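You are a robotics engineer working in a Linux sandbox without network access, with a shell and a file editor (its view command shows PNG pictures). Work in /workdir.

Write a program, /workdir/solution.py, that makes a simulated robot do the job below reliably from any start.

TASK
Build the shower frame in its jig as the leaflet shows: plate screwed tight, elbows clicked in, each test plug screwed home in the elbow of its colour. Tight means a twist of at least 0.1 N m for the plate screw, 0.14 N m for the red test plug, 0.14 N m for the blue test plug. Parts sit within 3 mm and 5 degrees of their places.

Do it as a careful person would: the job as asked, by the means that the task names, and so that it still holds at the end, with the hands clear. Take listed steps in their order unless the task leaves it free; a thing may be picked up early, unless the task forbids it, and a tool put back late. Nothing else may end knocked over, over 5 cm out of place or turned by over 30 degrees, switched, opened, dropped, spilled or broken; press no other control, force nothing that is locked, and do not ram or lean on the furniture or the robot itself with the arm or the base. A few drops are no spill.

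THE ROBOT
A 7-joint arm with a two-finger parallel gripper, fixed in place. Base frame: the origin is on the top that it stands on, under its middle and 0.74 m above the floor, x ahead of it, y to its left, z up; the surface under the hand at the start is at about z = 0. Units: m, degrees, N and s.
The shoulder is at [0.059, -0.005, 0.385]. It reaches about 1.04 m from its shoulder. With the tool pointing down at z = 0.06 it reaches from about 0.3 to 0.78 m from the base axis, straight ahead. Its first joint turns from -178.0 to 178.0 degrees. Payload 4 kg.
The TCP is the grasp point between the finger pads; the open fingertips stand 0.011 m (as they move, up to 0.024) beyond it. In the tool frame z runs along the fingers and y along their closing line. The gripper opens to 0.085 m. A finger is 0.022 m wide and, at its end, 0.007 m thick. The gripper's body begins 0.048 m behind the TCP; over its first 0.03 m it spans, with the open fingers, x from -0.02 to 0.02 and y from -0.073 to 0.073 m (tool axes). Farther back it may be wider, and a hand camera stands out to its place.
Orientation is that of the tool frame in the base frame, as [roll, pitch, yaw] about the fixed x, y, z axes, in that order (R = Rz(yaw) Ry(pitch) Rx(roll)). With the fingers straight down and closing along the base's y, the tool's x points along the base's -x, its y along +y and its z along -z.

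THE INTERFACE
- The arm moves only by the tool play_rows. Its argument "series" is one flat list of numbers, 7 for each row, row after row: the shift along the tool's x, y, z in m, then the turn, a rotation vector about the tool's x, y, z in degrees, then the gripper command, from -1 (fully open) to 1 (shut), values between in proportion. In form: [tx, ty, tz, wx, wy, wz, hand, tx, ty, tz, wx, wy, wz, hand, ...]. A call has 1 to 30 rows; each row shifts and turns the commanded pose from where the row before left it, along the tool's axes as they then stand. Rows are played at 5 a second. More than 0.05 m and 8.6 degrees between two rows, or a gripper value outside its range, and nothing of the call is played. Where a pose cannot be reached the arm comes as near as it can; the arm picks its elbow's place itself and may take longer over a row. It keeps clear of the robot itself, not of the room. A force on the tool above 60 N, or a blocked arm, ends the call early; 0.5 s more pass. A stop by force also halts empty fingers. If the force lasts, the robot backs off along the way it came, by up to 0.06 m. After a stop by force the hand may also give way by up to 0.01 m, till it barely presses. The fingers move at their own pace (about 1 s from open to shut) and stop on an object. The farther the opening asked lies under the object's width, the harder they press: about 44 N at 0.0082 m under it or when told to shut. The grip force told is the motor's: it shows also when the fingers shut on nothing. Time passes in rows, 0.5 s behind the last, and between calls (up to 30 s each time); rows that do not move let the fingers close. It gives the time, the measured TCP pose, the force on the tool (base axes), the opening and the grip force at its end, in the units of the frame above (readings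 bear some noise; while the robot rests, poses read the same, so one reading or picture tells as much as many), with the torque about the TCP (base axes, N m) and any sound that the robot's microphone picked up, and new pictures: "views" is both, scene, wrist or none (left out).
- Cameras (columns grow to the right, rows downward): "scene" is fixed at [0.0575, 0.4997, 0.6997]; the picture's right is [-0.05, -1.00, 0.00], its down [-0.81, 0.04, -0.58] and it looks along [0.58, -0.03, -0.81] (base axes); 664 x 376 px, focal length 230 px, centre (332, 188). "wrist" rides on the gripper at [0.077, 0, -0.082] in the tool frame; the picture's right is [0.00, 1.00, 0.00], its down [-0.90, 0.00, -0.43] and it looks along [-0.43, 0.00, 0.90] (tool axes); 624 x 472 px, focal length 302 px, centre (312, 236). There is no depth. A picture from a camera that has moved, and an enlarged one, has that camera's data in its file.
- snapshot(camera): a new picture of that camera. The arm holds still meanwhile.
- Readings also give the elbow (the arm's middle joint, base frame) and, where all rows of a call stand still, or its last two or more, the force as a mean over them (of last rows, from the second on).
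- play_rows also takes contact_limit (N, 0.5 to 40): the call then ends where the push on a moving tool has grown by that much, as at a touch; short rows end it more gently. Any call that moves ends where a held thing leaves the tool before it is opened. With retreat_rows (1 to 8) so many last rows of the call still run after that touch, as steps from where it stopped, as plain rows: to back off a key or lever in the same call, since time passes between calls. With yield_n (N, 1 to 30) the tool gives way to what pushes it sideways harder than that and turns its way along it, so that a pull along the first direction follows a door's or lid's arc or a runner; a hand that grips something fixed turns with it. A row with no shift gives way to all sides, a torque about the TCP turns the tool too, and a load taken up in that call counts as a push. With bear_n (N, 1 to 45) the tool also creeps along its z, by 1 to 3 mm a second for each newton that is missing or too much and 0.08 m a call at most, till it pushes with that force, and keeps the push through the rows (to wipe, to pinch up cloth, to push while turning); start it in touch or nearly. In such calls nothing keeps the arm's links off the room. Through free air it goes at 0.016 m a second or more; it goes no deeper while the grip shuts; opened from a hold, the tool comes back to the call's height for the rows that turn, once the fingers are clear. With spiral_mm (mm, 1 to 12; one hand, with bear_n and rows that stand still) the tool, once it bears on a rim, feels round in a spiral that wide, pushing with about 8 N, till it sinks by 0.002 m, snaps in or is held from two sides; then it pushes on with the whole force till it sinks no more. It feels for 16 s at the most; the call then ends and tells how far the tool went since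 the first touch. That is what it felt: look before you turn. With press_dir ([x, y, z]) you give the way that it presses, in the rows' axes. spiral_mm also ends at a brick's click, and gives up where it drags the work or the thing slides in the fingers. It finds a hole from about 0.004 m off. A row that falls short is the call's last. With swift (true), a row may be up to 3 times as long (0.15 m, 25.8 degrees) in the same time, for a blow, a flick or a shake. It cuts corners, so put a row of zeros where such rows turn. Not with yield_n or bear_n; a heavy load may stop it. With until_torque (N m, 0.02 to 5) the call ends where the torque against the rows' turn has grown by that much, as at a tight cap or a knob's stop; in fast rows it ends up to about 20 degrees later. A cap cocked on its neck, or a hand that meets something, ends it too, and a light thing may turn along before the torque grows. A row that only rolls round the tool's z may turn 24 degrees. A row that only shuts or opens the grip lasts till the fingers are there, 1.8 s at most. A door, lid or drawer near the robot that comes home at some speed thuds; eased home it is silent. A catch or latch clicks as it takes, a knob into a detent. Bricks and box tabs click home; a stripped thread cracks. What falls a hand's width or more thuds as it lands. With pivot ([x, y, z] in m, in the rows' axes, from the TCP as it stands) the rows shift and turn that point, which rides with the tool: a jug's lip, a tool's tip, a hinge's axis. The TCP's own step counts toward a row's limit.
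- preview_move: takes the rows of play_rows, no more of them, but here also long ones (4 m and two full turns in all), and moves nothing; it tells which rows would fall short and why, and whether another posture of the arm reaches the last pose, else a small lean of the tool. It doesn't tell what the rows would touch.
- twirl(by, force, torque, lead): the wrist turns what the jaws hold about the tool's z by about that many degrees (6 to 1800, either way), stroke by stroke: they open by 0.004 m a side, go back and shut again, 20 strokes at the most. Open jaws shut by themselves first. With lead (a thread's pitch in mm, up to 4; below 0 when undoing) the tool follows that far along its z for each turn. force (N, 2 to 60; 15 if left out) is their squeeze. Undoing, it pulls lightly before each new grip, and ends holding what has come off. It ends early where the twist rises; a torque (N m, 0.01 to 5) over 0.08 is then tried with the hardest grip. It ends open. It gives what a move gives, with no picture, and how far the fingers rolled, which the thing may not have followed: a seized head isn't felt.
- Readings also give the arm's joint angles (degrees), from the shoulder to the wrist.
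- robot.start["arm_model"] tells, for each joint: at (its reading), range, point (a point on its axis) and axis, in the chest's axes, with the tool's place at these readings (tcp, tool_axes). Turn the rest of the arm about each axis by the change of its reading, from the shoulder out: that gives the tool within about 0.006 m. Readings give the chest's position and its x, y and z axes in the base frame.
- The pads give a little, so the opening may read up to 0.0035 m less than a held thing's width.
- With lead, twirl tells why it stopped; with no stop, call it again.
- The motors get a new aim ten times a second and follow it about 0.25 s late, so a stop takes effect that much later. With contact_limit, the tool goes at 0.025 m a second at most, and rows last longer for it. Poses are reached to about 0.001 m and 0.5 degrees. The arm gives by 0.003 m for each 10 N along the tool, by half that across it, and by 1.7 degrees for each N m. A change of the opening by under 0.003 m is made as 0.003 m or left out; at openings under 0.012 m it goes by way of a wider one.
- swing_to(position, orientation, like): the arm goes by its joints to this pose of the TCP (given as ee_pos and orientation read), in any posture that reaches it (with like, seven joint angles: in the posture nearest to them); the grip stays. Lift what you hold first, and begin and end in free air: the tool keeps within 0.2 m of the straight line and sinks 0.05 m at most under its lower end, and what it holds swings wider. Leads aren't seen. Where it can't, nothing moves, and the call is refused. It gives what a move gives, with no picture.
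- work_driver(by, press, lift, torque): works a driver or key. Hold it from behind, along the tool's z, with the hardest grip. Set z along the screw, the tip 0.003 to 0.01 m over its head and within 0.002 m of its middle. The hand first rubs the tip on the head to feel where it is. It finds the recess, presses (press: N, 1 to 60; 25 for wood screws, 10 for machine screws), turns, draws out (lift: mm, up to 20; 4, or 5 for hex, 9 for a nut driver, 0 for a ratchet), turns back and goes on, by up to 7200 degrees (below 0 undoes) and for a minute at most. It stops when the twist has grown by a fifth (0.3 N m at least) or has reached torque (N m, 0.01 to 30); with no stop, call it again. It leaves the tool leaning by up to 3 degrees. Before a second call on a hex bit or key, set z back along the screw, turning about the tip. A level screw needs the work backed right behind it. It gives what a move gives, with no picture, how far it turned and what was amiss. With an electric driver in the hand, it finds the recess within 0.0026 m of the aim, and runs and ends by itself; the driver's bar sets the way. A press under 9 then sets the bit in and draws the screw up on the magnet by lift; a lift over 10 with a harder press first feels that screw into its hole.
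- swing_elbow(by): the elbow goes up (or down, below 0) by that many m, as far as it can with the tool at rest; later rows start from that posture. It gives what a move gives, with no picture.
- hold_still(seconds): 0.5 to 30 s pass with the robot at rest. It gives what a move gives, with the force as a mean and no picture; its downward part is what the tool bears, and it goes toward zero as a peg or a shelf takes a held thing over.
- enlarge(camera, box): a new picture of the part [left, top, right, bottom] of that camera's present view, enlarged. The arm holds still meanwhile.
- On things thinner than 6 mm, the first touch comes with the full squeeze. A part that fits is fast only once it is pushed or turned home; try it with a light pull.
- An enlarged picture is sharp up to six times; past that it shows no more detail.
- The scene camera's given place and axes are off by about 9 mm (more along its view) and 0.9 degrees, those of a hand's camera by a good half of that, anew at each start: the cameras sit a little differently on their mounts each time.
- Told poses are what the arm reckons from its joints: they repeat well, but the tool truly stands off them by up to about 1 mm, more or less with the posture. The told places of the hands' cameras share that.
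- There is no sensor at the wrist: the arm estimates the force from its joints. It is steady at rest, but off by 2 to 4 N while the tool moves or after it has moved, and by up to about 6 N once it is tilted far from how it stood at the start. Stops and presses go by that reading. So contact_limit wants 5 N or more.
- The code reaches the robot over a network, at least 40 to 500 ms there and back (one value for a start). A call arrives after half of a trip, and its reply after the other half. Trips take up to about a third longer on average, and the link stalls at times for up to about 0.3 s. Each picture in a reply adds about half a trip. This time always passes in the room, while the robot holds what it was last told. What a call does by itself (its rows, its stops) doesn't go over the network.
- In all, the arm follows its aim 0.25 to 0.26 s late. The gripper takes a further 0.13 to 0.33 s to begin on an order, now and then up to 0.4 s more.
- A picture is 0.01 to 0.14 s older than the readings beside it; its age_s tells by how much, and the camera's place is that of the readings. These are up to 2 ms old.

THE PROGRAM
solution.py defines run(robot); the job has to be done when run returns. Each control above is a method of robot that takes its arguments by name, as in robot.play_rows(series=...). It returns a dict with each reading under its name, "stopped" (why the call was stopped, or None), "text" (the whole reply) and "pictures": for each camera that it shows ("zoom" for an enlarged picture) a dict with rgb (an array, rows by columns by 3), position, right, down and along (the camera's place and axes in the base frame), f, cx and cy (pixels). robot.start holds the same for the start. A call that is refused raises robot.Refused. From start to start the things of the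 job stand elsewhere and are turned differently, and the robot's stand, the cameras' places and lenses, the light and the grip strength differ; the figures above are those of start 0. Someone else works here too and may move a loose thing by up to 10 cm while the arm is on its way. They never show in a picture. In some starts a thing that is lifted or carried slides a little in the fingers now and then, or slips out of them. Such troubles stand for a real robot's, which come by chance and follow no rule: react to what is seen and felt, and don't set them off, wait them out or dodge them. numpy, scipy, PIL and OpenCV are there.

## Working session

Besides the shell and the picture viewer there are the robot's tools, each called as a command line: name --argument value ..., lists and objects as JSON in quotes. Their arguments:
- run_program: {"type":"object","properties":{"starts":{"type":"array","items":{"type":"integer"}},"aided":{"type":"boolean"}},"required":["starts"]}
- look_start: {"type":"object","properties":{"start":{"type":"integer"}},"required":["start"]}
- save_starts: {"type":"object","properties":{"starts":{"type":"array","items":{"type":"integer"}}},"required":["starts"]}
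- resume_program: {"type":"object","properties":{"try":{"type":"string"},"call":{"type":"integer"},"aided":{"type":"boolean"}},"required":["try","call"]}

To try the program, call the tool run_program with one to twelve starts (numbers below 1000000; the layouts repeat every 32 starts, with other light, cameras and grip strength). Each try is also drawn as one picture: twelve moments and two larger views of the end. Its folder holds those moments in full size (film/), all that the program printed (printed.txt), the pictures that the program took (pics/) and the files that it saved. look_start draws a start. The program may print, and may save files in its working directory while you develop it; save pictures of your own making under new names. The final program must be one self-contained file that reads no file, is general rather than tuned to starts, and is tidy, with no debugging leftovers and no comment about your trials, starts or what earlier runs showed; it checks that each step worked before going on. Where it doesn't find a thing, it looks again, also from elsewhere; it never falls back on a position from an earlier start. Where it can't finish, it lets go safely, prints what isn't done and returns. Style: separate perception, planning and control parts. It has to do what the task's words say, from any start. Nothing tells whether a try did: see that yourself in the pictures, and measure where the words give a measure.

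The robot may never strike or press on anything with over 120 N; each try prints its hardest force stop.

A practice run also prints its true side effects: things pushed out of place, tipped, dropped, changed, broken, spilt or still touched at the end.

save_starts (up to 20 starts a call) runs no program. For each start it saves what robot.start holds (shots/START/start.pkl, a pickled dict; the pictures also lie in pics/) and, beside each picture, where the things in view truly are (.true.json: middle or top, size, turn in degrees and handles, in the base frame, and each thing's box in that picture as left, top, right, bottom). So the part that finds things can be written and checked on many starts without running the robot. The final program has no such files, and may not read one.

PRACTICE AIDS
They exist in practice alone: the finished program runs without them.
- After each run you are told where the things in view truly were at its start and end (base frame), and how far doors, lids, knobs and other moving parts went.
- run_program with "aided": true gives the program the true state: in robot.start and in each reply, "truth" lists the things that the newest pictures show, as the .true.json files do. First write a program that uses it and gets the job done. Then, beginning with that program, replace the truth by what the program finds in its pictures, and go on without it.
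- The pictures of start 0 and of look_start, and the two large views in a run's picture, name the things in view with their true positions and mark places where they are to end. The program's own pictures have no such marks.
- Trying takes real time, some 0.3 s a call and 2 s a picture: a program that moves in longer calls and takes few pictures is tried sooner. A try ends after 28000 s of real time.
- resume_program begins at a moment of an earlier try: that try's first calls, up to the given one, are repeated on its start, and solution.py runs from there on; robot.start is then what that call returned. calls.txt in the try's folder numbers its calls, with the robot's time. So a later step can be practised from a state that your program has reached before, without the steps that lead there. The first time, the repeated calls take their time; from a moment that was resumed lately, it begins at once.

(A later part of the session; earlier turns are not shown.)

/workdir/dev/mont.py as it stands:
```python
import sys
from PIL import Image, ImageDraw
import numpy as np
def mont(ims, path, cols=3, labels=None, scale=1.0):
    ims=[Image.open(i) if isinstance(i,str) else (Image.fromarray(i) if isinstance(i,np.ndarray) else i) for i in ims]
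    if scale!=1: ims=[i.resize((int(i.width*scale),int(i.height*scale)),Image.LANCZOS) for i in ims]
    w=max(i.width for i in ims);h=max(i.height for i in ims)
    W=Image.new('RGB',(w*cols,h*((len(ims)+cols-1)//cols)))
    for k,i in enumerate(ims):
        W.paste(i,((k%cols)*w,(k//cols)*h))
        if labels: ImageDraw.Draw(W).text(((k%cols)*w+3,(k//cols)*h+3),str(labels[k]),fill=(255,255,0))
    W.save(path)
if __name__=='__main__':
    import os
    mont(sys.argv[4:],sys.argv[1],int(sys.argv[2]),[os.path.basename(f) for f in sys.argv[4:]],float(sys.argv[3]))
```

```bash
cd /workdir && cat src/70_job.py
```

```text
# =============================================================================
# The job, in the leaflet's order
# =============================================================================

SCREW_TWIST, PLUG_TWIST = 0.1, 0.3


def either_way(pose):
    return [pose, pose @ turn(EZ, 180)]


def round_about(*radii):
    """Offsets at which to try for a hole: the middle, and then rings round it."""
    return [(0, 0)] + [(radius * np.cos(angle), radius * np.sin(angle)) for ring, radius in enumerate(radii)
                       for angle in np.linspace(0, 2 * np.pi, 5 + 3 * ring)[:-1] + ring]


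class Builder(Handler):
    """The steps of the job. Each starts with an empty hand and may be begun anew after a Trouble."""

    def install(self, thing, grasps, seats, guides, height, entry, tries, peeks=(), snug=None, above=1.5 * MM):
        """Takes a part to one of its seats() and sees that it sits there."""
        number = self.fetch(thing, grasps, seats())
        self.line_up(lambda: seats()[number], height, guides, peeks)
        place = self.lower(seats()[number], entry, tries, above=above)
        if snug is not None:
            self.arm.move(shift(*snug) @ place @ inv(self.load.hold), 0.002)
        self.let_go()
        thing.pose = place
        if not self.sits(thing):
            raise Trouble(f"the {thing.name} doesn't sit in its place")

    def sits(self, thing):
        """Whether a part is seen level and at its height, close to where it should be."""
        place = thing.pose
        thing.lost = not self.refit(thing, self.views_round(thing.middle, 0.15 + 0.5 * thing.size, 2, 25), 4, 3, tilt=1.5)
        off = apply(thing.pose, thing.shape.probes) - apply(place, thing.shape.probes)
        thing.lost |= off[:, 2].max() > 3.5 * MM or np.hypot(*off.mean(0)[:2]) > 4 * MM
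        if not thing.lost:
            thing.pose = flat(*thing.pose[:2, 3], place[2, 3], heading(thing.pose[:3, 0]))
        return not thing.lost

    def fit_stud(self, stud, side):
        jig = self.scene.jig
        self.install(stud, stud_grasps(), lambda: either_way(jig.pose @ shift(0, side * 135 * MM, 15 * MM)),
                     [jig], 0.04, 0.022, round_about(1.5), [jig.pose[:3, 1] * -side * 0.065 + (0, 0, 0.015)],
                     snug=jig.pose[:3, :3] @ (1.6, 1.6, 0) * MM, above=3 * MM)

    def fit_noggin(self, noggin, side):
        scene = self.scene

        def seats():
            ends = []
            for stud in scene.studs:
                far = np.sign(stud.pose[:3, 0] @ scene.jig.pose[:3, 0])
                ends.append(apply(stud.pose, (far * side * 60 * MM, 0, 31 * MM)))
            return either_way(flat(*np.mean(ends, axis=0), heading(ends[1] - ends[0])))

        tries = [(x, 0) for x in (0, 0.6, -0.6, 1.2, -1.2, 1.8, -1.8)]
        peeks = [scene.jig.pose[:3, 1] * s * 0.09 + (0, 0, 0.03) for s in SIDES]
        self.install(noggin, noggin_grasps(), seats, scene.studs, 0.045, 0.035, tries, peeks, above=7 * MM)

    def plate_seat(self):
        scene = self.scene
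        return min(either_way(scene.drilled_noggin.pose @ shift(z=32 * MM)),
                   key=lambda pose: pose[:3, 0] @ scene.jig.pose[:3, 1])

    def fit_plate(self):
        scene = self.scene
        self.install(scene.plate, plate_grasps(), lambda: [self.plate_seat()], [scene.drilled_noggin], 0.02, 0.005,
                     [(0, 0)], [scene.jig.pose[:3, 0] * -0.06 + (0, 0, 0.03)])

    def square_plate(self):
        """Sees that the loose plate lies square over its holes; if it doesn't, shuts the fingers on it."""
        scene, arm = self.scene, self.arm
        scene.plate.pose[2, 3] = self.plate_seat()[2, 3]
        for tries in range(3):
            views = [self.look_down_at(scene.plate.middle, 0.22)]
            if not (self.refit(scene.plate, views, 4, 0)
                    or self.refit(scene.plate, self.views_round(scene.plate.middle, 0.25), 9, 0)):
                raise Trouble("the mixer plate doesn't show on its noggin")
            self.refit(scene.drilled_noggin, views, 2, 0)
            seat = self.plate_seat()
            distance, angle = gap(scene.plate.pose, seat)
            if distance < 1.3 * MM and angle < 0.7 or tries == 2:
                break
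            square = min((seat @ grasp.tool for grasp in pinches([(0, 0, 3, 0, 0)], 52)), key=self.reach.strain)
            tool = shift(*seat[:3, 0] * (inv(seat) @ scene.plate.pose)[0, 3]) @ square
            arm.grip(66 * MM)
            self.travel(shift(z=0.03) @ tool)
            arm.settle(shift(z=0.02) @ tool)
            if arm.move(tool, 0.004, contact_limit=8):
                arm.grip(0)
                arm.move(square, 0.001, rest=1)
                arm.grip(66 * MM)
            arm.move(shift(z=0.04) @ arm.aim, 0.015)
        if distance > 2.5 * MM or angle > 2:
            raise Trouble("the mixer plate lies askew")

    def stand_screw(self, screw):
        """Takes a lying screw slantwise and lets it down into a hole of the stand."""
        stand = self.scene.stand

        def seats():
            return [stand.pose @ flat(x * MM, 0, 28 * MM, yaw) for x in (-22, 22) for yaw in range(0, 360, 15)]

        if stand.pose is None or not self.refit(stand, [self.look_down_at(stand.middle, 0.18)], 4):
            self.hunt(stand)
        number = self.fetch(screw, slanted_screw_grasps(), seats(), feel=True)
        self.line_up(lambda: seats()[number], 8 * MM, [stand])
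        seat = seats()[number]
        tips = apply(seat @ inv(self.load.hold), hand_shape(0.011).probes)[:, 2].min() - stand.pose[2, 3] - 15 * MM
        self.lower(shift(z=-tips) @ seat, 6 * MM + tips, round_about(1.6, 3), 6, 2.5 * MM)
        self.let_go(3 * MM)
        screw.pose = flat(*seat[:2, 3], stand.pose[2, 3] + 23 * MM, 0)

    def insert_screw(self, screw, side):
        """Takes a screw by way of the stand and lets it down through the plate into its insert."""
        if screw.pose is None or screw.lost:
            self.hunt(screw)
        if angle_between(screw.pose[:3, 2], EZ) > 30:
            self.stand_screw(screw)
        self.square_plate()
        mouth = self.plate_seat() @ shift(side * 25 * MM)
        found = fit(bore_shape(), mouth, [self.look_down_at(mouth[:3, 3], 0.15, 0.01)], (2 * MM, 2 * MM, 0, 0, 0, 0))
        if found.support < 0.4:
            raise Trouble("the insert doesn't show through the plate's hole")
        seat = found.pose @ shift(z=9 * MM)
        screw.pose = flat(*screw.pose[:3, 3], heading(mouth[:3, 0]))
        self.pick(screw, upright_screw_grasps([90]), [seat], height=0.014)
        self.line_up(lambda: seat, 0.016, [])
        self.straighten((0, 0, -0.016))
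        self.lower(seat, 0.014, round_about(1.4, 2.6), 6, 2.5 * MM)
        self.let_go(2 * MM, 0.016)
        screw.pose = seat
        if not self.refit(screw, [self.look_at(screw)], 1.5, 3):
            screw.lost = True
            raise Trouble(f"the {screw.name} doesn't stand in its insert")

    def hover_over(self, thing, opening, height, roll):
        """Brings the fingers over the axis of a screw or plug, turned back by roll for a stroke."""
        self.arm.grip(opening)
        self.travel(tool_down(thing.pose[:3, 3] + height * EZ, self.reach.azimuth(thing.pose[:3, 3]) + roll))

    def turn_screw(self, screw, tight):
        """Turns a screw by its head till that is just over the plate, or else on till the pads slide round it."""
        arm, opening = self.arm, 15 * MM
        self.hover_over(screw, opening, 0.04, 110)
        if not self.refit(screw, [self.look_at(screw)], 2, 3):
            raise Trouble(f"the {screw.name} doesn't show in its insert")
        yaw, plate = heading(arm.aim[:3, 0]), self.plate_seat()[2, 3] + 3 * MM
        arm.settle(tool_down((*screw.pose[:2, 3], screw.pose[2, 3] + 6 * MM + fingertip(opening)), yaw))
        arm.move(tool_down((*screw.pose[:2, 3], plate - 4 * MM + fingertip(opening)), yaw), 0.0015, contact_limit=6)
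        touch = arm.pose[2, 3]
        if abs(touch - fingertip(opening) - plate) > 2 * MM:
            raise Trouble(f"the fingers don't get down round the {screw.name}")
        plate, before, stuck = touch - fingertip(opening), None, 0

        def stroke(degrees, rate, clear, **options):
            arm.move(tool_down((*screw.pose[:2, 3], touch + clear), yaw), 0.002, rest=1)
            arm.trust_readings()
            arm.grip(0)
            through = arm.roll(degrees, rate, **options)
            held = arm.opening > 9 * MM
            if not held:
                arm.move(shift(z=4 * MM) @ arm.aim, 0.002)
            arm.grip(opening)
            arm.roll(-((yaw - heading(arm.aim[:3, 0]) + 30) % 360 - 30), rest=1)
            return held, through

        for _ in range(24):
            left = screw.pose[2, 3] - plate
            if left < 1.3 * MM and not tight:
                return arm.move(shift(z=0.04) @ arm.aim, 0.01)
            degrees = 225 if left > 1.3 * MM else 135
            clear = max(left - 2.5 * MM, 0.25 * MM + min(degrees / 330 * MM, max(left, 0)))
            held, _ = stroke(degrees, 22.5 if left > 1.3 * MM else 15, 0.2 * MM if stuck else clear)
            view = self.look_at(screw)
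            if not self.refit(screw, [view], 0.4, 2):
                raise Trouble(f"the {screw.name} doesn't show in its insert")
            still = before is not None and looks_the_same(before, view, apply(screw.pose, (0, 0, 4 * MM)), 2.8 * MM)
            before, stuck = view, stuck + held if still else 0
            if stuck == 2:
                break
        if stuck < 2 or screw.pose[2, 3] - plate > 1.5 * MM:
            raise Trouble(f"the {screw.name} doesn't go home")
        felt = 0
        for _ in range(8):
            stroke(24, 3, 0)
            felt += stroke(20, 4, 0.2 * MM, until_torque=SCREW_TWIST) == (True, False)
            if felt == 2:
                return arm.move(shift(z=0.04) @ arm.aim, 0.01)
        raise Trouble(f"the {screw.name} is home, but its twist wasn't felt")

    def elbow_seat(self, colour):
        scene = self.scene
        ring = apply(scene.plate.pose, ((75 if colour == "blue" else -75) * MM, 0, 3 * MM))
        clip = min(apply(scene.clip_noggin.pose, [(s * 75 * MM, 0, 0) for s in SIDES]),
                   key=lambda point: np.linalg.norm(point - ring))
        return flat(*ring, heading(clip - ring))

    def lay_elbow(self, colour):
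        """Lays an elbow with its foot in the ring of its colour and its pipe in the clip."""
        scene = self.scene
        views = self.views_round(apply(self.elbow_seat(colour), (0.05, 0, 0)), 0.24, 2)
        for guide in (scene.plate, scene.clip_noggin):
            if not self.refit(guide, views, 4, 0):
                raise Trouble(f"the {guide.name} doesn't show in its place")
        self.install(scene.elbows[colour], elbow_grasps(), lambda: [shift(z=MM) @ self.elbow_seat(colour)], [],
                     0.03, 0.014, round_about(1.2))

    def click_in(self, colour, top):
        """Presses on an elbow's socket, or on the plug whose top is that high over its foot, till it snaps."""
        arm, elbow = self.arm, self.scene.elbows[colour]
        opening = 19 * MM if top < 45 * MM else 0
        tool = tool_down(elbow.pose[:3, 3] + (top + fingertip(opening)) * EZ, self.reach.azimuth(elbow.pose[:3, 3]))
        arm.heard = []
        return self.press_down(tool, opening, (25, 35, 45), lambda: "snap" in arm.heard)

    def fit_elbow(self, colour):
        self.lay_elbow(colour)
        if not self.click_in(colour, 40 * MM):
            raise Trouble(f"the {colour} elbow didn't click")

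    def set_plug(self, colour):
        """Stands a plug in the thread of its elbow."""
        scene, plug, elbow = self.scene, self.scene.plugs[colour], self.scene.elbows[colour]
        if not self.refit(elbow, [self.look_down_at(elbow.pose[:3, 3] + 0.03 * EZ, 0.19)], 3, 0):
            raise Trouble(f"the {elbow.name} doesn't show in its place")
        seats = [flat(*elbow.pose[:2, 3], elbow.pose[2, 3] + 33 * MM, yaw) for yaw in range(0, 360, 30)]
        seat = seats[self.fetch(plug, plug_grasps(), seats)]
        self.line_up(lambda: seat, 0.02, [])
        self.lower(shift(z=2.5 * MM) @ seat, 9 * MM, round_about(1.2, 2.4), 6, 2.5 * MM, 0)
        self.let_go()
        plug.pose = seat
        plug.lost = not self.refit(plug, [self.look_at(plug)], 1.5, 3)
        if plug.lost:
            raise Trouble(f"the {plug.name} doesn't stand in its elbow")

    def tighten_plug(self, colour):
        """Turns a plug with the fingers loose round its wing, like a spanner, till it stops twice running."""
        arm, plug, elbow = self.arm, self.scene.plugs[colour], self.scene.elbows[colour]
        out, stops, opening = self.reach.azimuth(plug.pose[:3, 3]), 0, 13.5 * MM
        for _ in range(14):
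            self.secure(colour)
            self.hover_over(plug, opening, 0.07, 50 + wrap(heading(plug.pose[:3, 0]) - out - 50, 180))
            if not self.refit(plug, [self.look_at(plug)], 1.5, 1.5):
                raise Trouble(f"the {plug.name} doesn't show in its elbow")
            left = plug.pose[2, 3] - elbow.pose[2, 3] - 27.5 * MM
            if stops >= 2 and left < 1.5 * MM:
                return
            yaw = heading(arm.aim[:3, 0]) + wrap(heading(plug.pose[:3, 0]) - heading(arm.aim[:3, 0]), 180)
            tool = tool_down(plug.pose[:3, 3] + (20 * MM + fingertip(opening)) * EZ, yaw)
            arm.settle(shift(z=0.02) @ tool)
            if not arm.move(tool, 0.005, contact_limit=6):
                raise Trouble(f"the fingers don't get down round the {plug.name}")
            through = arm.roll(30 if stops else min(190, wrap(yaw - out) + 130),
                               3 if stops else 6.5 if left < 1.8 * MM else 15, until_torque=PLUG_TWIST)
            turned = max(0, (yaw - heading(arm.pose[:3, 0]) + 20) % 360 - 30)
            arm.roll(-10)
            arm.grip(2 * opening)
            arm.move(shift(z=0.025) @ arm.aim, 0.01)
            plug.pose = plug.pose @ turn(EZ, -turned) @ shift(z=-turned / 360 * 1.8 * MM)
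            stops = 0 if through else stops + 1
        raise Trouble(f"the {plug.name} doesn't go home")

    def secure(self, colour):
        """Clicks an elbow in again, with its plug, if it was heard to pop out."""
        plug, elbow = self.scene.plugs[colour], self.scene.elbows[colour]
        if not plug.riding and [sound for sound in self.arm.heard if sound in ("pop", "snap")][-1:] != ["pop"]:
            return
        if not plug.riding:
            plug.riding, plug.pose = True, inv(elbow.pose) @ plug.pose
        top = plug.pose[2, 3] + 37 * MM
        if not (self.sits(elbow) and self.click_in(colour, top)):
            self.lay_elbow(colour)
            if not self.click_in(colour, top):
                raise Trouble(f"the {colour} elbow didn't click")
        plug.riding, plug.pose = False, elbow.pose @ plug.pose

    def inspect(self):
        """Measures the finished frame against the jig."""
        scene = self.scene
        places = [(scene.studs[0], 0, -135, 15, 0), (scene.studs[1], 0, 135, 15, 0),
                  (scene.drilled_noggin, 60, 0, 46, 90), (scene.clip_noggin, -60, 0, 46, 90), (scene.plate, 60, 0, 78, 90),
                  (scene.elbows["red"], 60, 75, 81, 0), (scene.elbows["blue"], 60, -75, 81, 0)]
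        self.arm.grip(FULL_OPENING)
        views = self.views_round(apply(scene.jig.pose, (0, 0, 0.06)), 0.33)
        self.refit(scene.jig, views, 1.5, 0)
        for thing, x, y, z, yaw in places:
            seen = self.refit(thing, views, 4, 0)
            distance, angle = min((gap(thing.pose, place) for place in either_way(scene.jig.pose @ flat(x * MM, y * MM, z * MM, yaw))),
                                  key=lambda both: both[1])
            if not seen or distance > 3 * MM or angle > 5:
                print(f"the {thing.name} isn't seen in its place" + f": {distance / MM:.1f} mm, {angle:.1f} degrees off" * seen)

    def steps(self):
        scene, partial = self.scene, functools.partial
        return [("survey of the bench", self.survey),
                *[(f"{name} stud in the jig", lambda i=i: self.fit_stud(scene.studs[i], SIDES[i]))
                  for i, name in enumerate(("right", "left"))],
                ("drilled noggin on the studs", partial(self.fit_noggin, scene.drilled_noggin, 1)),
                ("clip noggin on the studs", partial(self.fit_noggin, scene.clip_noggin, -1)),
                ("mixer plate on the drilled noggin", self.fit_plate),
                *[(f"{screw.name} in its insert", partial(self.insert_screw, screw, side))
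                  for screw, side in zip(scene.screws, SIDES)],
                *[(f"{screw.name} run down", partial(self.turn_screw, screw, False)) for screw in scene.screws],
                ("mixer plate square", self.square_plate),
                *[(f"{screw.name} tight", partial(self.turn_screw, screw, True)) for screw in scene.screws],
                *[(f"{colour} elbow clicked in", partial(self.fit_elbow, colour)) for colour in COLOURS],
                *[step for colour in COLOURS for step in (
                    (f"{colour} test plug in its elbow", partial(self.set_plug, colour)),
                    (f"{colour} test plug tight", partial(self.tighten_plug, colour)))],
                ("inspection of the frame", self.inspect)]

    def free_hand(self):
        """Puts down what the fingers hold, or else lets go and rises a little."""
        arm = self.arm
        if self.load:
            self.put_aside()
        elif arm.pose[2, 3] < 0.17:
            arm.grip(min(FULL_OPENING, max(arm.opening + 5 * MM, 15 * MM)))
            arm.move(shift(*0.04 * way_out(arm.aim)) @ arm.aim, 0.01)

    def withdraw(self):
        self.free_hand()
        self.arm.grip(FULL_OPENING)
        self.travel(self.reach.polar(0.36, self.reach.azimuth(self.arm.aim[:3, 3]), 0.33))

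    def attempt(self, name, step):
        """Tries a step a few times. Tells whether it worked."""
        for tries in range(7):
            try:
                if tries:
                    self.free_hand()
                step()
                return True
            except (Trouble, self.arm.robot.Refused) as trouble:
                print(f"{name}: {trouble}")
        return False


def run(robot):
    builder = Builder(robot)
    steps = builder.steps()
    while steps and builder.attempt(*steps[0]):
        steps.pop(0)
    builder.attempt("hand clear", builder.withdraw)
    print("not done: " + "; ".join(name for name, _ in steps) if steps else "the shower frame is built")
```

```bash
cd /workdir && cat dev/fake.py dev/t18.py dev/t23.py dev/hook.py dev/S.py; cat /tmp/L
```

```text
# kinematic fake robot with perfect perception, to exercise the planner and the flow of steps
from S import *
import traceback
class FakeArm(Arm):
    def __init__(s, pose, reach, b):
        s.order, s.heard, s.aim, s.pose, s.opening, s.stopped, s.reach, s.b = -1.0, [], pose, pose, 0.085, None, reach, b
        s.rows = 0; s.robot = type('R', (), dict(Refused=KeyError)); s.upd(); s.worst = (1, None)
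    def upd(s):
        p = s.reach.posture(s.pose, getattr(s, 'joints', None))
        if p is None: raise RuntimeError('out of reach')
        jump = np.abs(p[0] - getattr(s, 'joints', p[0])).max(); s.joints = p[0]
        if jump > 60 or np.abs(p[0][4:]).max() > 170: s.b.notes.append(f'JUMP{jump:.0f} {p[0].round()}')
    def swing(s, goal, joints):
        s.aim = s.pose = goal; s.rows += np.abs(joints - s.joints).max() / 5; s.joints = joints; s.swings = getattr(s, 'swings', 0) + 1; return True
    def follow(s, poses, rest=0, wary=True, **o):
        for p in poses: s.aim = s.pose = p; s.upd(); s.rows += 1
        return True
    def grip(s, w): s.opening = w
    def picture(s, box=None): return s.b.first_picture
class Fake(Builder):
    def __init__(s, sc, pl, st):
        s.scene, s.planner, s.reach = sc, pl, pl.reach; s.camera = Camera(); s.camera.mount = st['mount']
        s.arm = FakeArm(pl.reach.polar(0.36, 0, 0.36), pl.reach, s); s.first_picture = st['lens']; s.load = None; s.notes = []
    def look(s, *a): return type('V', (), dict(pose=s.arm.pose @ s.camera.mount))
    def refit(s, *a, **k): return True
    def weigh_up(s, v): pass
    def check_load(s): pass
    def hunt(s, t):
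        s.views_round(t.middle, 0.36, 4); s.views_round(t.middle, 0.19 + 0.45 * t.size, 5, 28); t.lost = False
        s.notes.append('hunt')
    def lift(s, thing, grasp, height):
        s.arm.opening = grasp.width; s.load = Load(thing, inv(s.arm.pose) @ thing.pose, grasp.width); s.arm.move(shift(z=height) @ s.arm.aim)
        s.notes.append(f'lift c{grasp.cost:.1f} e{s.planner.effort(s.arm.pose):.1f}')
    def lower(s, seat, entry, *a, **k):
        s.arm.move(seat @ inv(s.load.hold)); return seat
    def set_down(s, spot):
        t = s.load.thing; s.travel(shift(z=0.02) @ spot @ inv(s.load.hold)); s.arm.move(spot @ inv(s.load.hold)); s.let_go(); s.notes.append(f'down t{angle_between(t.pose[:3,2],EZ):.0f}')
        if t not in s.scene.screws:
            ups = [EZ, EY, -EY, -EZ, EX, -EX]; up = max(ups, key=lambda u: t.pose[2, :3] @ u)
            R = stood_on(t.pose[:3, :3] @ up) @ t.pose; R[:3, 3] = t.pose[:3, 3]; R[2, 3] += s.scene.level - apply(R, t.shape.probes)[:, 2].min(); t.pose = R
    def square_plate(s): s.look_down_at(s.scene.plate.middle, 0.22)
    def turn_screw(s, t, tight): s.hover_over(t, 0.015, 0.04, 110)
    def click_in(s, c, top):
        e = s.scene.elbows[c]; s.arm.grip(0.019); s.travel(tool_down(e.pose[:3, 3] + (top + 0.036) * EZ, heading(e.pose[:3, 3] - s.reach.shoulder))); return True
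    def tighten_plug(s, c):
        for r in (-40, 139): s.hover_over(s.scene.plugs[c], 0.0135, 0.07, r)
import S
_fit = S.fit
def nofit(shape, pose, *a, **k): return Fit(pose, 1, 100)
def play(b, first=1, last=99, say=True):
    S.fit = nofit; ok = True
    for i, (name, step) in enumerate(b.steps()):
        if i < first or i > last: continue
        t = time.process_time(); b.notes = []; r0 = b.arm.rows
        try: step()
        except Exception as e:
            print('  FAIL', i, name, repr(e), [f.name for f in traceback.extract_tb(e.__traceback__)][1:], b.notes); ok = False; break
        if say or 'JUMP' in str(b.notes) or len(b.notes) > 4 or time.process_time() - t > 20: print('  ', i, name, f'cpu{time.process_time() - t:.0f} rows{b.arm.rows - r0:.0f} sw{b.arm.swings}', b.notes)
    S.fit = _fit
    return ok
from fake import *
rng=np.random.default_rng(0)
def random_spot(sc,thing,rest,gap_=0.012):
    while True:
        p=flat(*(sc.jig.pose[:2,3]+rng.uniform((-0.05,-0.5),(0.36,0.5))),sc.level,rng.uniform(0,360))@rest
        if 0.3<np.hypot(*p[:2,3])<0.7 and all(distance_between(thing.shape,p,*b,0.05)>gap_ for b in sc.bodies(thing)): return p
if __name__=='__main__':
  for run in sys.argv[1:]:
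    st,sc,pl=load_state(run,1); print(run)
    T=truth(int(run.split('start')[1])); scr=[t for t in T if t['name']=='plate screw']
    for s,t in zip(sc.screws,scr): s.pose=lying_screw(*t['centre'][:2],sc.level,t['yaw'])
    for s in sc.screws:
        if s.pose is None: s.pose=random_spot(sc,s,lying_screw(0,0,0,0))
    if any(t.pose is None for t in sc.things): print([t.name for t in sc.things if t.pose is None]); continue
    play(Fake(sc,pl,st),say=run=='033_start100')
from t18 import *
import S
def dbg(pl,start,joints,goal,*state):
    r=pl.reach; floor=max(pl.cruising_height(p,*state) for p in (start,goal))
    print('start',start[:3,3]*1e3,joints.round(),'goal',goal[:3,3]*1e3,r.posture(goal)[0].round(),'floor',floor,[pl.clearance(p,*state) for p in (start,goal)])
    for h in floor+np.array([0,.02,.04,.07,.1,.15]):
        up,down=pl.climb(start,h,*state),pl.climb(goal,h,*state)
        if up is None or down is None: print(h,up is None,down is None); continue
        a,b=r.carry_on(joints,up),r.carry_on(r.posture(goal)[0],down); arc=r.sweep(a,b)
        print(round(h,3),a.round(),b.round(),'low',round(min(p[2,3]-pl.cruising_height(p,*state) for p in arc),3),'clear',round(min(pl.clearance(p,*state) for p in arc),3),[round(pl.clearance(l[-1],*state),3) for l in (up,down)])
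old=Planner.route
def route(s,*a):
    try: return old(s,*a)
    except NoWay:
        if any(f.name=='line_up' for f in traceback.extract_stack()): dbg(s,*a)
        raise
Planner.route=route
for run in ('034_start114','036_start127'):
    st,sc,pl=load_state(run,6); T=truth(int(run.split('start')[1])); scr=[t for t in T if t['name']=='plate screw']
    for s,t in zip(sc.screws,scr): s.pose=lying_screw(*t['centre'][:2],sc.level,t['yaw'])
    play(Fake(sc,pl,st),6,6)
st,sc,pl=load_state('036_start123',1); print([(s.name,s.pose[:2,3],heading(s.pose[:3,0])) for s in sc.studs], st['studs'])
# ---- development harness (never part of the final program)
import pickle, sys, traceback, os, time, base64, zlib
np.set_printoptions(suppress=True, linewidth=200, precision=2)
RESUME = None
STOP = None
def log(*a):
    with open('log.txt', 'a') as f: f.write(' '.join(map(str, a)) + '\n')
def show(p):
    return f"({p[0,3]*1e3:.1f} {p[1,3]*1e3:.1f} {p[2,3]*1e3:.1f} y{heading(p[:3,0]):.2f} t{angle_between(p[:3,2],EZ):.1f})"
class Spy:
    def __init__(s, robot): s._r = robot; s.start = robot.start; s.Refused = robot.Refused; s.n = 0; s.truth = []
    def __getattr__(s, name):
        def f(**k):
            s.n += 1
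            r = getattr(s._r, name)(**k)
            if r.get('truth'): s.truth = r['truth']
            if 'ee_pos' in r:
                o = {a: b for a, b in k.items() if a != 'series'}
                extra = [l for l in r['text'].splitlines() if l.split(':')[0] not in KNOWN]
                log(f"  #{s.n} {name} {len(k.get('series', []))//7} {o or ''} t{r['time_s']} {np.round(np.array(r['ee_pos'])*1e3,1).tolist()} {r['orientation']} F{r['force']} T{r['torque']} w{r['gripper_width']*1e3:.1f} g{r['gripper_force']:.0f} q{np.round(r['joint angles']).astype(int).tolist()} ez{r['elbow'][2]:.2f}", *extra)
            elif 'heard' in r or 'heard' in r.get('text', ''): log(f'  #{s.n} {name} heard', r.get('heard'))
            return r
        return f
KNOWN = {'stops so far','time_s','ee_pos','orientation','force','mean force','torque','gripper_width','gripper_force','joint angles','elbow','chest position','chest axes',"joints allow a turn about the tool's z of"}
_fit = fit; FITS = [0]; B = [None]
def fit(shape, pose, views, slack, others=(), frame=None, free=False, effort=9000):
    r = _fit(shape, pose, views, slack, others, frame, free, effort)
    who = sys._getframe(1).f_code.co_name
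    if not free and who not in ('<genexpr>', '<listcomp>', 'settled', 'search'):
        name = ([t.name for t in B[0].scene.things if t.shape is shape] + ['?'])[0]
        d = inv(pose) @ r.pose; FITS[0] += 1
        if len(views) < 5 and r.support > 0.15 or who in ('refit', 'weigh_up'):
            log(f" fit{FITS[0]} {who} {name} s{r.support:.2f} n{r.count} {show(r.pose)} d{d[:3,3]*1e3}{np.degrees(rotvec(d))}")
            pickle.dump((name, pose, r.pose, [(v.picture, v.tool, v.opening, v.load and (v.load.thing.name, v.load.hold)) for v in views], B[0].camera.mount, slack, frame,
                         {t.name: t.pose for t in B[0].scene.things}), open(f'fit{FITS[0]:03d}.pkl', 'wb'))
    return r
_print = print
def print(*a): log('!!!', *a); _print(*a)
_same = looks_the_same
def looks_the_same(*a):
    r = _same(*a); log('  same', r); return r
_hunt = Looker.hunt; HUNTS = [0]
def truth_of(spy, thing):
    return [f"{t['name']} {t['centre']} {t['yaw']} t{t['tilt']};" for t in spy.truth if t['name'].split()[-1] in thing.name or 'tail' in t['name'] and 'elbow' in thing.name]
def hunt(s, thing):
    log(' hunt', thing.name, thing.pose is not None and show(thing.pose))
    try: _hunt(s, thing)
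    finally: log('  truth', *truth_of(s.arm.robot, thing))
    log(' found', show(thing.pose), 'middle', thing.middle * 1e3)
Looker.hunt = hunt
def dump_views(kind, scene, thing, views, *args):
    HUNTS[0] += 1; log(f'  {kind} hunt{HUNTS[0]:02d}', *args)
    pickle.dump((kind, thing.name, args, [(v.picture, v.tool, v.opening) for v in views], views[0].camera.mount, {t.name: t.pose for t in scene.things},
                 scene.level, scene.bench_colour, thing.colours, B[0].arm.robot.truth), open(f'hunt{HUNTS[0]:02d}.pkl', 'wb'))
def spy_on(kind):
    old = getattr(Scene, kind)
    def new(s, views, thing, *args):
        dump_views(kind, s, thing, views, *args); t = time.process_time(); r = old(s, views, thing, *args); log('   ->', r, f'cpu {time.process_time() - t:.0f}'); return r
    setattr(Scene, kind, new)
spy_on('guess'); spy_on('search_anyhow')
def save_state(b, spy, i):
    st = dict(n=spy.n, i=i, mount=b.camera.mount, aim=b.arm.aim, order=b.arm.order, reach=b.reach.__dict__,
              things=[(t.name, t.pose, (t.riding, t.lost, t.colours)) for t in b.scene.things], studs=[t.name for t in b.scene.studs],
              scene={k: getattr(b.scene, k) for k in ('level', 'bench_colour')}, lens=b.first_picture, specks=b.specks,
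              load=b.load and (b.load.thing.name, b.load.hold, b.load.width),
              overview=[(v.picture, v.tool, v.opening) for v in b.overview])
    pickle.dump(st, open(f'state{i:02d}.pkl', 'wb'))
def run(robot):
    spy = Spy(robot); first = 0
    if RESUME:
        st = pickle.load(open(RESUME, 'rb'))
        Reach.__init__ = lambda s, start: s.__dict__.update(st['reach'])
        spy.start = dict(robot.start, pictures={'wrist': st['lens']})
    b = B[0] = Builder(spy)
    if RESUME:
        spy.n, first = st['n'], st['i']; b.camera.mount, b.arm.aim, b.arm.order = st['mount'], st['aim'], st['order']
        by = {t.name: t for t in b.scene.things}
        for n, p, ip in st['things']:
            by[n].pose = p
            if ip: by[n].riding, by[n].lost, by[n].colours = ip
        b.scene.studs = [by[n] for n in st['studs']]; b.scene.__dict__.update(st['scene'])
        b.overview = [View(p, T, w, b.camera) for p, T, w in st['overview']]
        b.specks = st.get('specks', [])
        if st['load']: b.load = Load(by[st['load'][0]], *st['load'][1:])
    try:
        for i, (name, step) in enumerate(b.steps()):
            if i < first: continue
            if i: save_state(b, spy, i)
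            if i == STOP: break
            log(f'=== {i} {name} (call {spy.n}, cpu {time.process_time():.0f})'); ok = b.attempt(name, step)
            log(f'  truth', *[f"{t['name']} {t['centre']} {t['yaw']} t{t['tilt']};" for t in spy.truth])
            if not ok: raise Trouble('GAVE UP ' + name)
            if i == 0:
                pickle.dump([(v.picture, v.tool, v.opening) for v in b.overview], open('survey.pkl', 'wb'))
                log('level', b.scene.level, *[f'\n   {t.name} {show(t.pose) if t.pose is not None else None}' for t in b.scene.things])
        else: save_state(b, spy, i + 1); b.withdraw(); _print('BUILT')
    except Exception:
        save_state(b, spy, 99); log(traceback.format_exc()); print(traceback.format_exc().splitlines()[-1])
import glob,pickle,time,sys,json
exec(''.join(open(f).read() for f in sorted(glob.glob('/workdir/src/*.py'))))
from mont import mont
np.set_printoptions(suppress=True,linewidth=170,precision=2)
def survey_of(path,cache={}):
    import os
    cam=Camera(); V=[View(p,T,w,cam) for p,T,w in pickle.load(open(path+'/survey.pkl','rb'))]
    if os.path.exists(path+'/cal.pkl'): cam.mount,z=pickle.load(open(path+'/cal.pkl','rb'))
    else: z=cam.calibrate(V); pickle.dump((cam.mount,z),open(path+'/cal.pkl','wb'))
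    return V,z
def overlay(v,items,others=(),free=False):
    im=np.ascontiguousarray(v.rgb.copy())
    for sh,pose in items:
        eye=apply(inv(pose),v.pose[:3,3]); P,T=sh.outline_from(eye); P=apply(pose,P[~sh.hides(eye,P)])
        uv=v.project(P)[0]; ok=v.shows(P,others) if not free else np.all((uv>3)&(uv<v.size-4),1)
        for p in uv[ok]: im[int(round(p[1])),int(round(p[0]))]=(0,255,0); im[int(round(p[1])),int(round(p[0]))+1]=(0,255,0)
    return im
def truth(n):
    T=[]
    for c in ('scene','wrist'):
        for t in json.load(open(f'/workdir/shots/{n%32}/pics/000_{c}.true.json'))['things']:
            if not any(t['name']==u['name'] and t['centre']==u['centre'] for u in T): T.append(t)
    return T
def load_fit(run,k):
    name,p0,p1,vs,mount,slack,frame,poses=pickle.load(open(glob.glob(f'/workdir/runs/{run}*/fit{k:03d}.pkl')[0],'rb'))
    cam=Camera(); cam.mount=mount; sc=Scene(); by={t.name:t for t in sc.things}
    for n,p in poses.items(): by[n].pose=p
    V=[View(p,T,w,cam,l and Load(by[l[0]],l[1],w)) for p,T,w,l in vs]
    return by.get(name),p0,p1,V,sc
def grid(ims,cols,w=400,path='/tmp/a.png'):
    from PIL import Image
    ims=[cv2.resize(im,(w,int(w*0.756)),interpolation=cv2.INTER_AREA) for im in ims]
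    while len(ims)%cols: ims.append(ims[0]*0)
    Image.fromarray(np.vstack([np.hstack(ims[i:i+cols]) for i in range(0,len(ims),cols)])).save(path)
def load_state(run,i):
    st=pickle.load(open(glob.glob(f'/workdir/runs/{run}*/state{i:02d}.pkl')[0],'rb'))
    sc=Scene(); by={t.name:t for t in sc.things}
    for n,p,ip in st['things']: by[n].pose=p
    sc.__dict__.update(st['scene']); r=Reach.__new__(Reach); r.__dict__.update(st['reach'])
    return st,sc,Planner(r,sc)
033_start100 033_start101 033_start102 033_start103 033_start104 033_start105 033_start106 033_start107 033_start109 033_start111 034_start112 034_start113 034_start114 034_start115 034_start116 036_start117 036_start118 036_start119 036_start120 036_start121 036_start122 036_start123 036_start124 036_start125 036_start126 036_start127
```

```bash
cd /workdir && cat src/10_geometry.py src/34_scene.py
```

```text
import collections
import contextlib
import functools
import itertools
import re

import cv2
import numpy as np
from scipy import ndimage
from scipy.optimize import least_squares
from scipy.spatial.transform import Rotation

MM = 0.001
EX, EY, EZ = np.eye(3)


class Trouble(Exception):
    """A step did not work out; the message tells what was seen or felt."""


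class NoWay(Trouble):
    """The planner found no free way to a pose."""


# =============================================================================
# Geometry: poses are 4 x 4 matrices, lengths in metres, angles in degrees
# =============================================================================

def shift(x=0.0, y=0.0, z=0.0):
    pose = np.eye(4)
    pose[:3, 3] = x, y, z
    return pose


def turn(axis, degrees):
    pose = np.eye(4)
    pose[:3, :3] = cv2.Rodrigues(np.asarray(axis, float) * np.radians(degrees))[0]
    return pose


def twist(six):
    """Pose from a shift and a rotation vector in radians."""
    pose = shift(*six[:3])
    pose[:3, :3] = cv2.Rodrigues(np.array(six[3:6], float))[0]
    return pose


def flat(x, y, z, yaw):
    return shift(x, y, z) @ turn(EZ, yaw)


def inv(pose):
    out = np.eye(4)
    out[:3, :3] = pose[:3, :3].T
    out[:3, 3] = -pose[:3, :3].T @ pose[:3, 3]
    return out


def apply(pose, points):
    return np.asarray(points, float) @ pose[:3, :3].T + pose[:3, 3]


def rotvec(matrix):
    return Rotation.from_matrix(matrix[:3, :3]).as_rotvec()


def unit(v):
    return v / np.maximum(np.linalg.norm(v, axis=-1, keepdims=True), 1e-12)


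def wrap(degrees, period=360.0):
    return (degrees + period / 2) % period - period / 2


def heading(v):
    return float(np.degrees(np.arctan2(v[1], v[0])))


def angle_between(a, b):
    return float(np.degrees(np.arccos(np.clip(unit(a) @ unit(b), -1, 1))))


def gap(a, b):
    """Distance and angle between two poses."""
    return (float(np.linalg.norm(a[:3, 3] - b[:3, 3])),
            float(np.degrees(np.linalg.norm(rotvec(inv(a) @ b)))))


def blend(a, b, share):
    out = a @ twist([0, 0, 0, *(share * rotvec(inv(a) @ b))])
    out[:3, 3] = a[:3, 3] + share * (b[:3, 3] - a[:3, 3])
    return out


def tool_down(position, yaw):
    """Fingers straight down, the camera's side of the hand towards the heading yaw."""
    return flat(*position, yaw) @ turn(EX, 180)


def stood_on(up):
    """The least turn that brings a direction to point straight up."""
    axis = np.cross(up, EZ)
    return turn(unit(axis) if np.linalg.norm(axis) > 1e-6 else EX, angle_between(up, EZ))


def way_out(tool):
    """The steepest direction in which open fingers can leave what lies between them."""
    return unit(EZ - tool[:3, 1] * tool[2, 1])


class Shape:
    """A rigid thing, given in millimetres: edges that show in pictures and convex solids."""

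    def __init__(self, spacing=3.0):
        self.spacing = spacing
        self.points, self.tangents = np.zeros((0, 3)), np.zeros((0, 3))
        self.rods, self.solids, self.corners = [], [], []

    def line(self, a, b, spacing=None):
        a, b = np.array(a, float), np.array(b, float)
        count = max(1, round(np.linalg.norm(b - a) / (spacing or self.spacing)))
        share = (np.arange(count)[:, None] + 0.5) / count
        return self._edges(a + share * (b - a), np.tile(unit(b - a), (count, 1)))

    def loop(self, corners, spacing=None):
        for a, b in zip(corners, np.roll(corners, -1, axis=0)):
            self.line(a, b, spacing)
        return self

    def circle(self, centre, radius, axis=2, spacing=None):
        count = max(12, int(2 * np.pi * radius / (spacing or self.spacing)))
        out = self._ring(count, axis)
        return self._edges(np.array(centre) + radius * out, np.cross(np.eye(3)[axis], out))

    def prism(self, outline, axis, low, high, edges=True, solid=True):
        """An outline in the two other axes, drawn out along the given one."""
        ends = [np.insert(np.array(outline, float), axis, end, axis=1) for end in (low, high)]
        if edges:
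            self.loop(ends[0]).loop(ends[1])
            for a, b in zip(*ends):
                self.line(a, b)
        if solid:
            normals = unit(np.cross(np.roll(ends[0], -1, axis=0) - ends[0], np.eye(3)[axis]))
            normals *= np.sign(np.sum(normals * (ends[0] - ends[0].mean(0)), axis=1))[:, None]
            offsets = np.r_[np.sum(normals * ends[0], axis=1), high, -low]
            self.solids.append((np.vstack([normals, np.eye(3)[axis], -np.eye(3)[axis]]), offsets * MM))
            self.corners.append(np.vstack(ends) * MM)
        return self

    def box(self, x, y, z, edges=True):
        outline = [(x[0], y[0]), (x[1], y[0]), (x[1], y[1]), (x[0], y[1])]
        return self.prism(outline, 2, min(z), max(z), edges)

    def rod(self, centre, radius, axis, low, high, rims=(0, 1), solid=True):
        """A cylinder along an axis, round the centre given in the two other axes."""
        ends = [np.insert(np.array(centre, float), axis, end) for end in (low, high)]
        for i in rims:
            self.circle(ends[i], radius, axis)
        count = max(1, round((high - low) / self.spacing))
        share = (np.arange(count)[:, None] + 0.5) / count
        self.rods.append(((ends[0] + share * (ends[1] - ends[0])) * MM, np.eye(3)[axis], radius * MM))
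        if solid:
            outline = np.delete(self._ring(12, axis), axis, axis=1) * radius + centre
            self.prism(outline, axis, low, high, edges=False)
        return self

    def outline_from(self, eye):
        """Edge points and their tangents, with the flanks of the cylinders as seen from eye."""
        points, tangents = [self.points], [self.tangents]
        for spine, axis, radius in self.rods:
            to_eye = eye - spine[0]
            to_eye = to_eye - axis * (to_eye @ axis)
            near = radius / max(np.linalg.norm(to_eye), 1e-9)
            if near < 0.8:
                for side in (-1, 1):
                    out = near * unit(to_eye) + side * np.sqrt(1 - near ** 2) * np.cross(axis, unit(to_eye))
                    points.append(spine + radius * out)
                    tangents.append(np.tile(axis, (len(spine), 1)))
        return np.vstack(points), np.vstack(tangents)

    def entry(self, eye, rays, grow=0.0):
        """How many times its length each ray from eye runs till it enters the shape (all in the shape's axes)."""
        nearest = np.full(len(rays), np.inf)
        for normals, offsets in self.solids:
            rate = rays @ normals.T
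            rate[np.abs(rate) < 1e-12] = 1e-12
            share = (offsets + grow - normals @ eye) / rate
            enter, leave = np.where(rate < 0, share, 0).max(1), np.where(rate > 0, share, np.inf).min(1)
            nearest = np.where(enter < leave, np.minimum(nearest, enter), nearest)
        return nearest

    def hides(self, eye, points, grow=-0.25 * MM):
        """Which points lie behind or in the shape as seen from eye."""
        return self.entry(eye, points - eye, grow) < 1

    def distance(self, points):
        """About how far each point lies outside the shape (below zero: inside)."""
        return np.min([(points @ normals.T - offsets).max(1) for normals, offsets in self.solids], axis=0)

    def bounds(self):
        corners = np.vstack(self.corners)
        return corners.min(0), corners.max(0)

    def probes(self):
        """Points along the edges of the solids, with which to feel for collisions."""
        points = []
        for corners in self.corners:
            ends = corners.reshape(2, -1, 3)
            partners = np.vstack([np.roll(ends, 1, axis=1).reshape(-1, 3), ends[1]])
            for a, b in zip(np.vstack([corners, ends[0]]), partners):
                length = np.linalg.norm(b - a)
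                points.append(np.linspace(a, b, 2 + int(length / max(8 * MM, length / 25))))
        return np.unique(np.vstack(points).round(5), axis=0)

    def filling(self):
        """A few hundred points spread evenly through the shape."""
        points = np.random.default_rng(0).uniform(*self.bounds, (20000, 3))
        return points[self.distance(points) < -0.6 * MM][:300]

    def _edges(self, points, tangents):
        self.points = np.vstack([self.points, points * MM])
        self.tangents = np.vstack([self.tangents, tangents])
        return self

    @staticmethod
    def _ring(count, axis):
        angles = np.arange(count) * 2 * np.pi / count
        return np.insert(np.c_[np.cos(angles), np.sin(angles)], axis, 0, axis=1)


class Thing:
    """Something on the bench, with its pose as last seen."""

    def __init__(self, name, shape, pattern=None, yaws=(0,), slack=(8, 6, 3), spins=(0,), sure=0.38):
        self.name, self.shape, self.pattern, self.yaws, self.spins = name, shape, pattern, yaws, spins
        self.sure = sure
        self.slack = (slack[0] * MM, slack[1] * MM, 0, 0, 0, slack[2])
        self.pose = self.marks = self.colours = None
        self.size = float(np.ptp(shape.bounds, axis=0).max())
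        self.lost = self.riding = False

    @property
    def middle(self):
        return apply(self.pose, np.mean(self.shape.bounds, axis=0))


class Scene:
    """Where the jig, the kit and the things round them are."""

    def __init__(self):
        def board(name, shape, x, y, z, step):
            return Thing(name, shape, wood_pattern(x, y, z), range(-90, 90, step), (12, 7, step + 1))

        self.level, self.bench_colour = 0.0, None
        self.room, self.pedestal = room_shape(), pedestal_shape()
        self.jig = board("jig", jig_shape(), 128, 182, 15, 3)
        self.stand = board("screw stand", stand_shape(), 40, 18, 15, 8)
        self.leaflet = Thing("leaflet", leaflet_shape(), leaflet_pattern(), range(-90, 90, 2), (8, 20, 2))
        self.driver = Thing("screwdriver", driver_shape(), driver_pattern(), range(0, 360, 4), (3, 5, 6), (0, 180), 0.25)
        self.clip_noggin = board("clip noggin", with_clips(noggin_shape()), 170, 22.5, 32, 2)
        self.drilled_noggin = board("drilled noggin", with_inserts(noggin_shape()), 170, 22.5, 32, 2)
        self.clip_noggin.marks, self.drilled_noggin.marks = with_clips(Shape()), with_inserts(Shape())
        self.studs = [board(f"{which} stud", stud_shape(), 110, 19, 55, 3) for which in ("first", "second")]
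        self.plate = Thing("mixer plate", plate_shape(), plate_pattern(), range(0, 360, 2), (5, 5, 3))
        self.elbows = {colour: Thing(f"{colour} elbow", elbow_shape(), elbow_pattern(colour), range(0, 360, 3))
                       for colour in COLOURS}
        self.plugs = {colour: Thing(f"{colour} test plug", plug_shape(), plug_pattern(colour), slack=(6, 6, 14),
                                    spins=range(0, 180, 20)) for colour in COLOURS}
        self.screws = [Thing(f"{which} plate screw", screw_shape()) for which in ("first", "second")]
        self.things = [self.jig, self.leaflet, self.drilled_noggin, self.clip_noggin, *self.studs, self.stand,
                       self.plate, *self.elbows.values(), *self.plugs.values(), self.driver, *self.screws]

    def bodies(self, *without):
        """The (shape, pose) pairs of what stands on the bench."""
        return [(self.pedestal, np.eye(4))] + [(thing.shape, thing.pose) for thing in self.things
                                               if thing.pose is not None and not thing.riding and thing not in without]

    def chart(self, views, centre=(0.3, 0.05), span=(0.65, 0.9)):
        chart = Chart(views, self.level, np.subtract(centre, span), np.add(centre, span))
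        self.bench_colour = chart.balance(self.bench_colour)
        return chart

    def on_bench(self, spots, margin=0.0):
        """Which spots lie on the bench, and not under the robot's own foot."""
        if self.jig.pose is None:
            return np.linalg.norm(spots, axis=1) < 0.6
        x, y, _ = apply(inv(self.jig.pose), np.insert(spots, 2, 0, axis=1)).T
        return ((x > margin - 0.4) & (x < 0.41 - margin) & (np.abs(y) < 0.66 - margin)
                & (self.pedestal.distance(np.insert(spots, 2, 0.05, axis=1)) > 0.015))

    def vacant(self, spots, *without, margin=0.0):
        """Which spots lie on the bench and under none of the known things."""
        vacant = self.on_bench(spots, margin)
        for shape, pose in self.bodies(*without)[1:]:
            local = apply(inv(pose), np.insert(spots, 2, 0, axis=1))[:, :2]
            vacant &= np.any((local < shape.bounds[0][:2]) | (local > shape.bounds[1][:2]), axis=1)
        return vacant

    def search(self, chart, thing, sure=0.0):
        """Looks for a thing on a chart and keeps the pose at which its edges show best."""
        matches = chart.match(thing.pattern, thing.yaws, lambda spots: self.vacant(spots, thing), 4)
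        others = self.bodies(thing)
        fits = [fit(thing.shape, pose @ turn(EZ, spin), chart.views, thing.slack, others)
                for score, pose in matches if score > 0.6 * matches[0][0] for spin in thing.spins]
        fits = [found for found in fits if found.merit > max(sure, thing.sure)]
        if thing.marks:
            fits = [fit(thing.marks, found.pose, chart.views, np.zeros(6), others) for found in fits]
            fits = [found for found in fits if found.support > 0.3]
        thing.pose = max(fits, key=lambda found: found.support).pose if fits else None
        if thing.pose is not None and thing.colours is None:
            thing.colours = palette_of(thing.shape, thing.pose, chart.views, others)
        return thing.pose is not None

    def guess(self, views, thing, centre, span):
        """About where round a point the views show a thing's colours."""
        hull = Hull(views, thing.colours, self.bodies(thing), self.level, centre, span, span / 50)
        cells = hull.likeliest(thing.shape, lambda cells: self.on_bench(cells[:, :2]))
        return cells[np.linalg.norm(cells - cells[0], axis=1) < thing.size].mean(0)

    def search_anyhow(self, views, thing, centre, span):
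        """Looks round a point for a thing that may lie on any side, and on top of other things."""
        on_foot = [thing.pose] if self.search(self.chart(views, centre, (span + 0.1, span + 0.1)), thing) else []
        if self.search_from(views, thing, on_foot, 0.7):
            return True
        hull = Hull(views, thing.colours, self.bodies(thing), self.level, centre, span)
        return self.search_from(views, thing, [*on_foot, *hull.poses(thing.shape)], thing.sure + 0.1)

    def search_from(self, views, thing, poses, sure):
        """Fits a thing freely, starting from each of some rough poses, and keeps the best if that is good enough."""
        others, middle = self.bodies(thing), thing.shape.filling.mean(0)
        levers = np.linalg.norm(np.cross(np.eye(3)[:, None], thing.shape.probes - middle), axis=2).max(1)
        slack = np.r_[8 * MM, 8 * MM, 8 * MM, np.minimum(20, np.degrees(8 * MM / levers))]

        def settled(pose, scale, effort):
            return fit(thing.shape, pose, views, scale * slack, others, pose @ shift(*middle), effort=effort)

        rough = sorted((settled(pose, 1, 120000) for pose in poses), key=lambda found: found.merit)[-3:]
        fits = [settled(settled(found.pose, 0.6, 120000).pose, 0.2, 9000) for found in rough]
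        best = max(fits, key=lambda found: found.merit, default=None)
        thing.pose = best.pose if best and best.merit > sure else None
        return thing.pose is not None

    def specks(self, chart):
        """Spots on a chart at which a screw may lie, the likeliest first."""
        def allowed(spots):
            return self.vacant(spots, *self.screws) & (self.pedestal.distance(np.insert(spots, 2, 0.07, axis=1)) > 0.02)

        return chart.specks(self.bodies(*self.screws), allowed, 8)

    def search_screw(self, screw, point, views):
        """Looks for a screw that lies near a point."""
        others, slack = self.bodies(screw), (9 * MM, 9 * MM, 0, 0, 0, 11)
        starts = [lying_screw(*point, yaw) @ shift(z=5 * MM) for yaw in range(0, 360, 20)]
        found = max((fit(screw.shape, pose, views, slack, others, shift(*point)) for pose in starts),
                    key=lambda found: found.merit)
        screw.pose = found.pose if found.merit > screw.sure else None
        return screw.pose is not None
```

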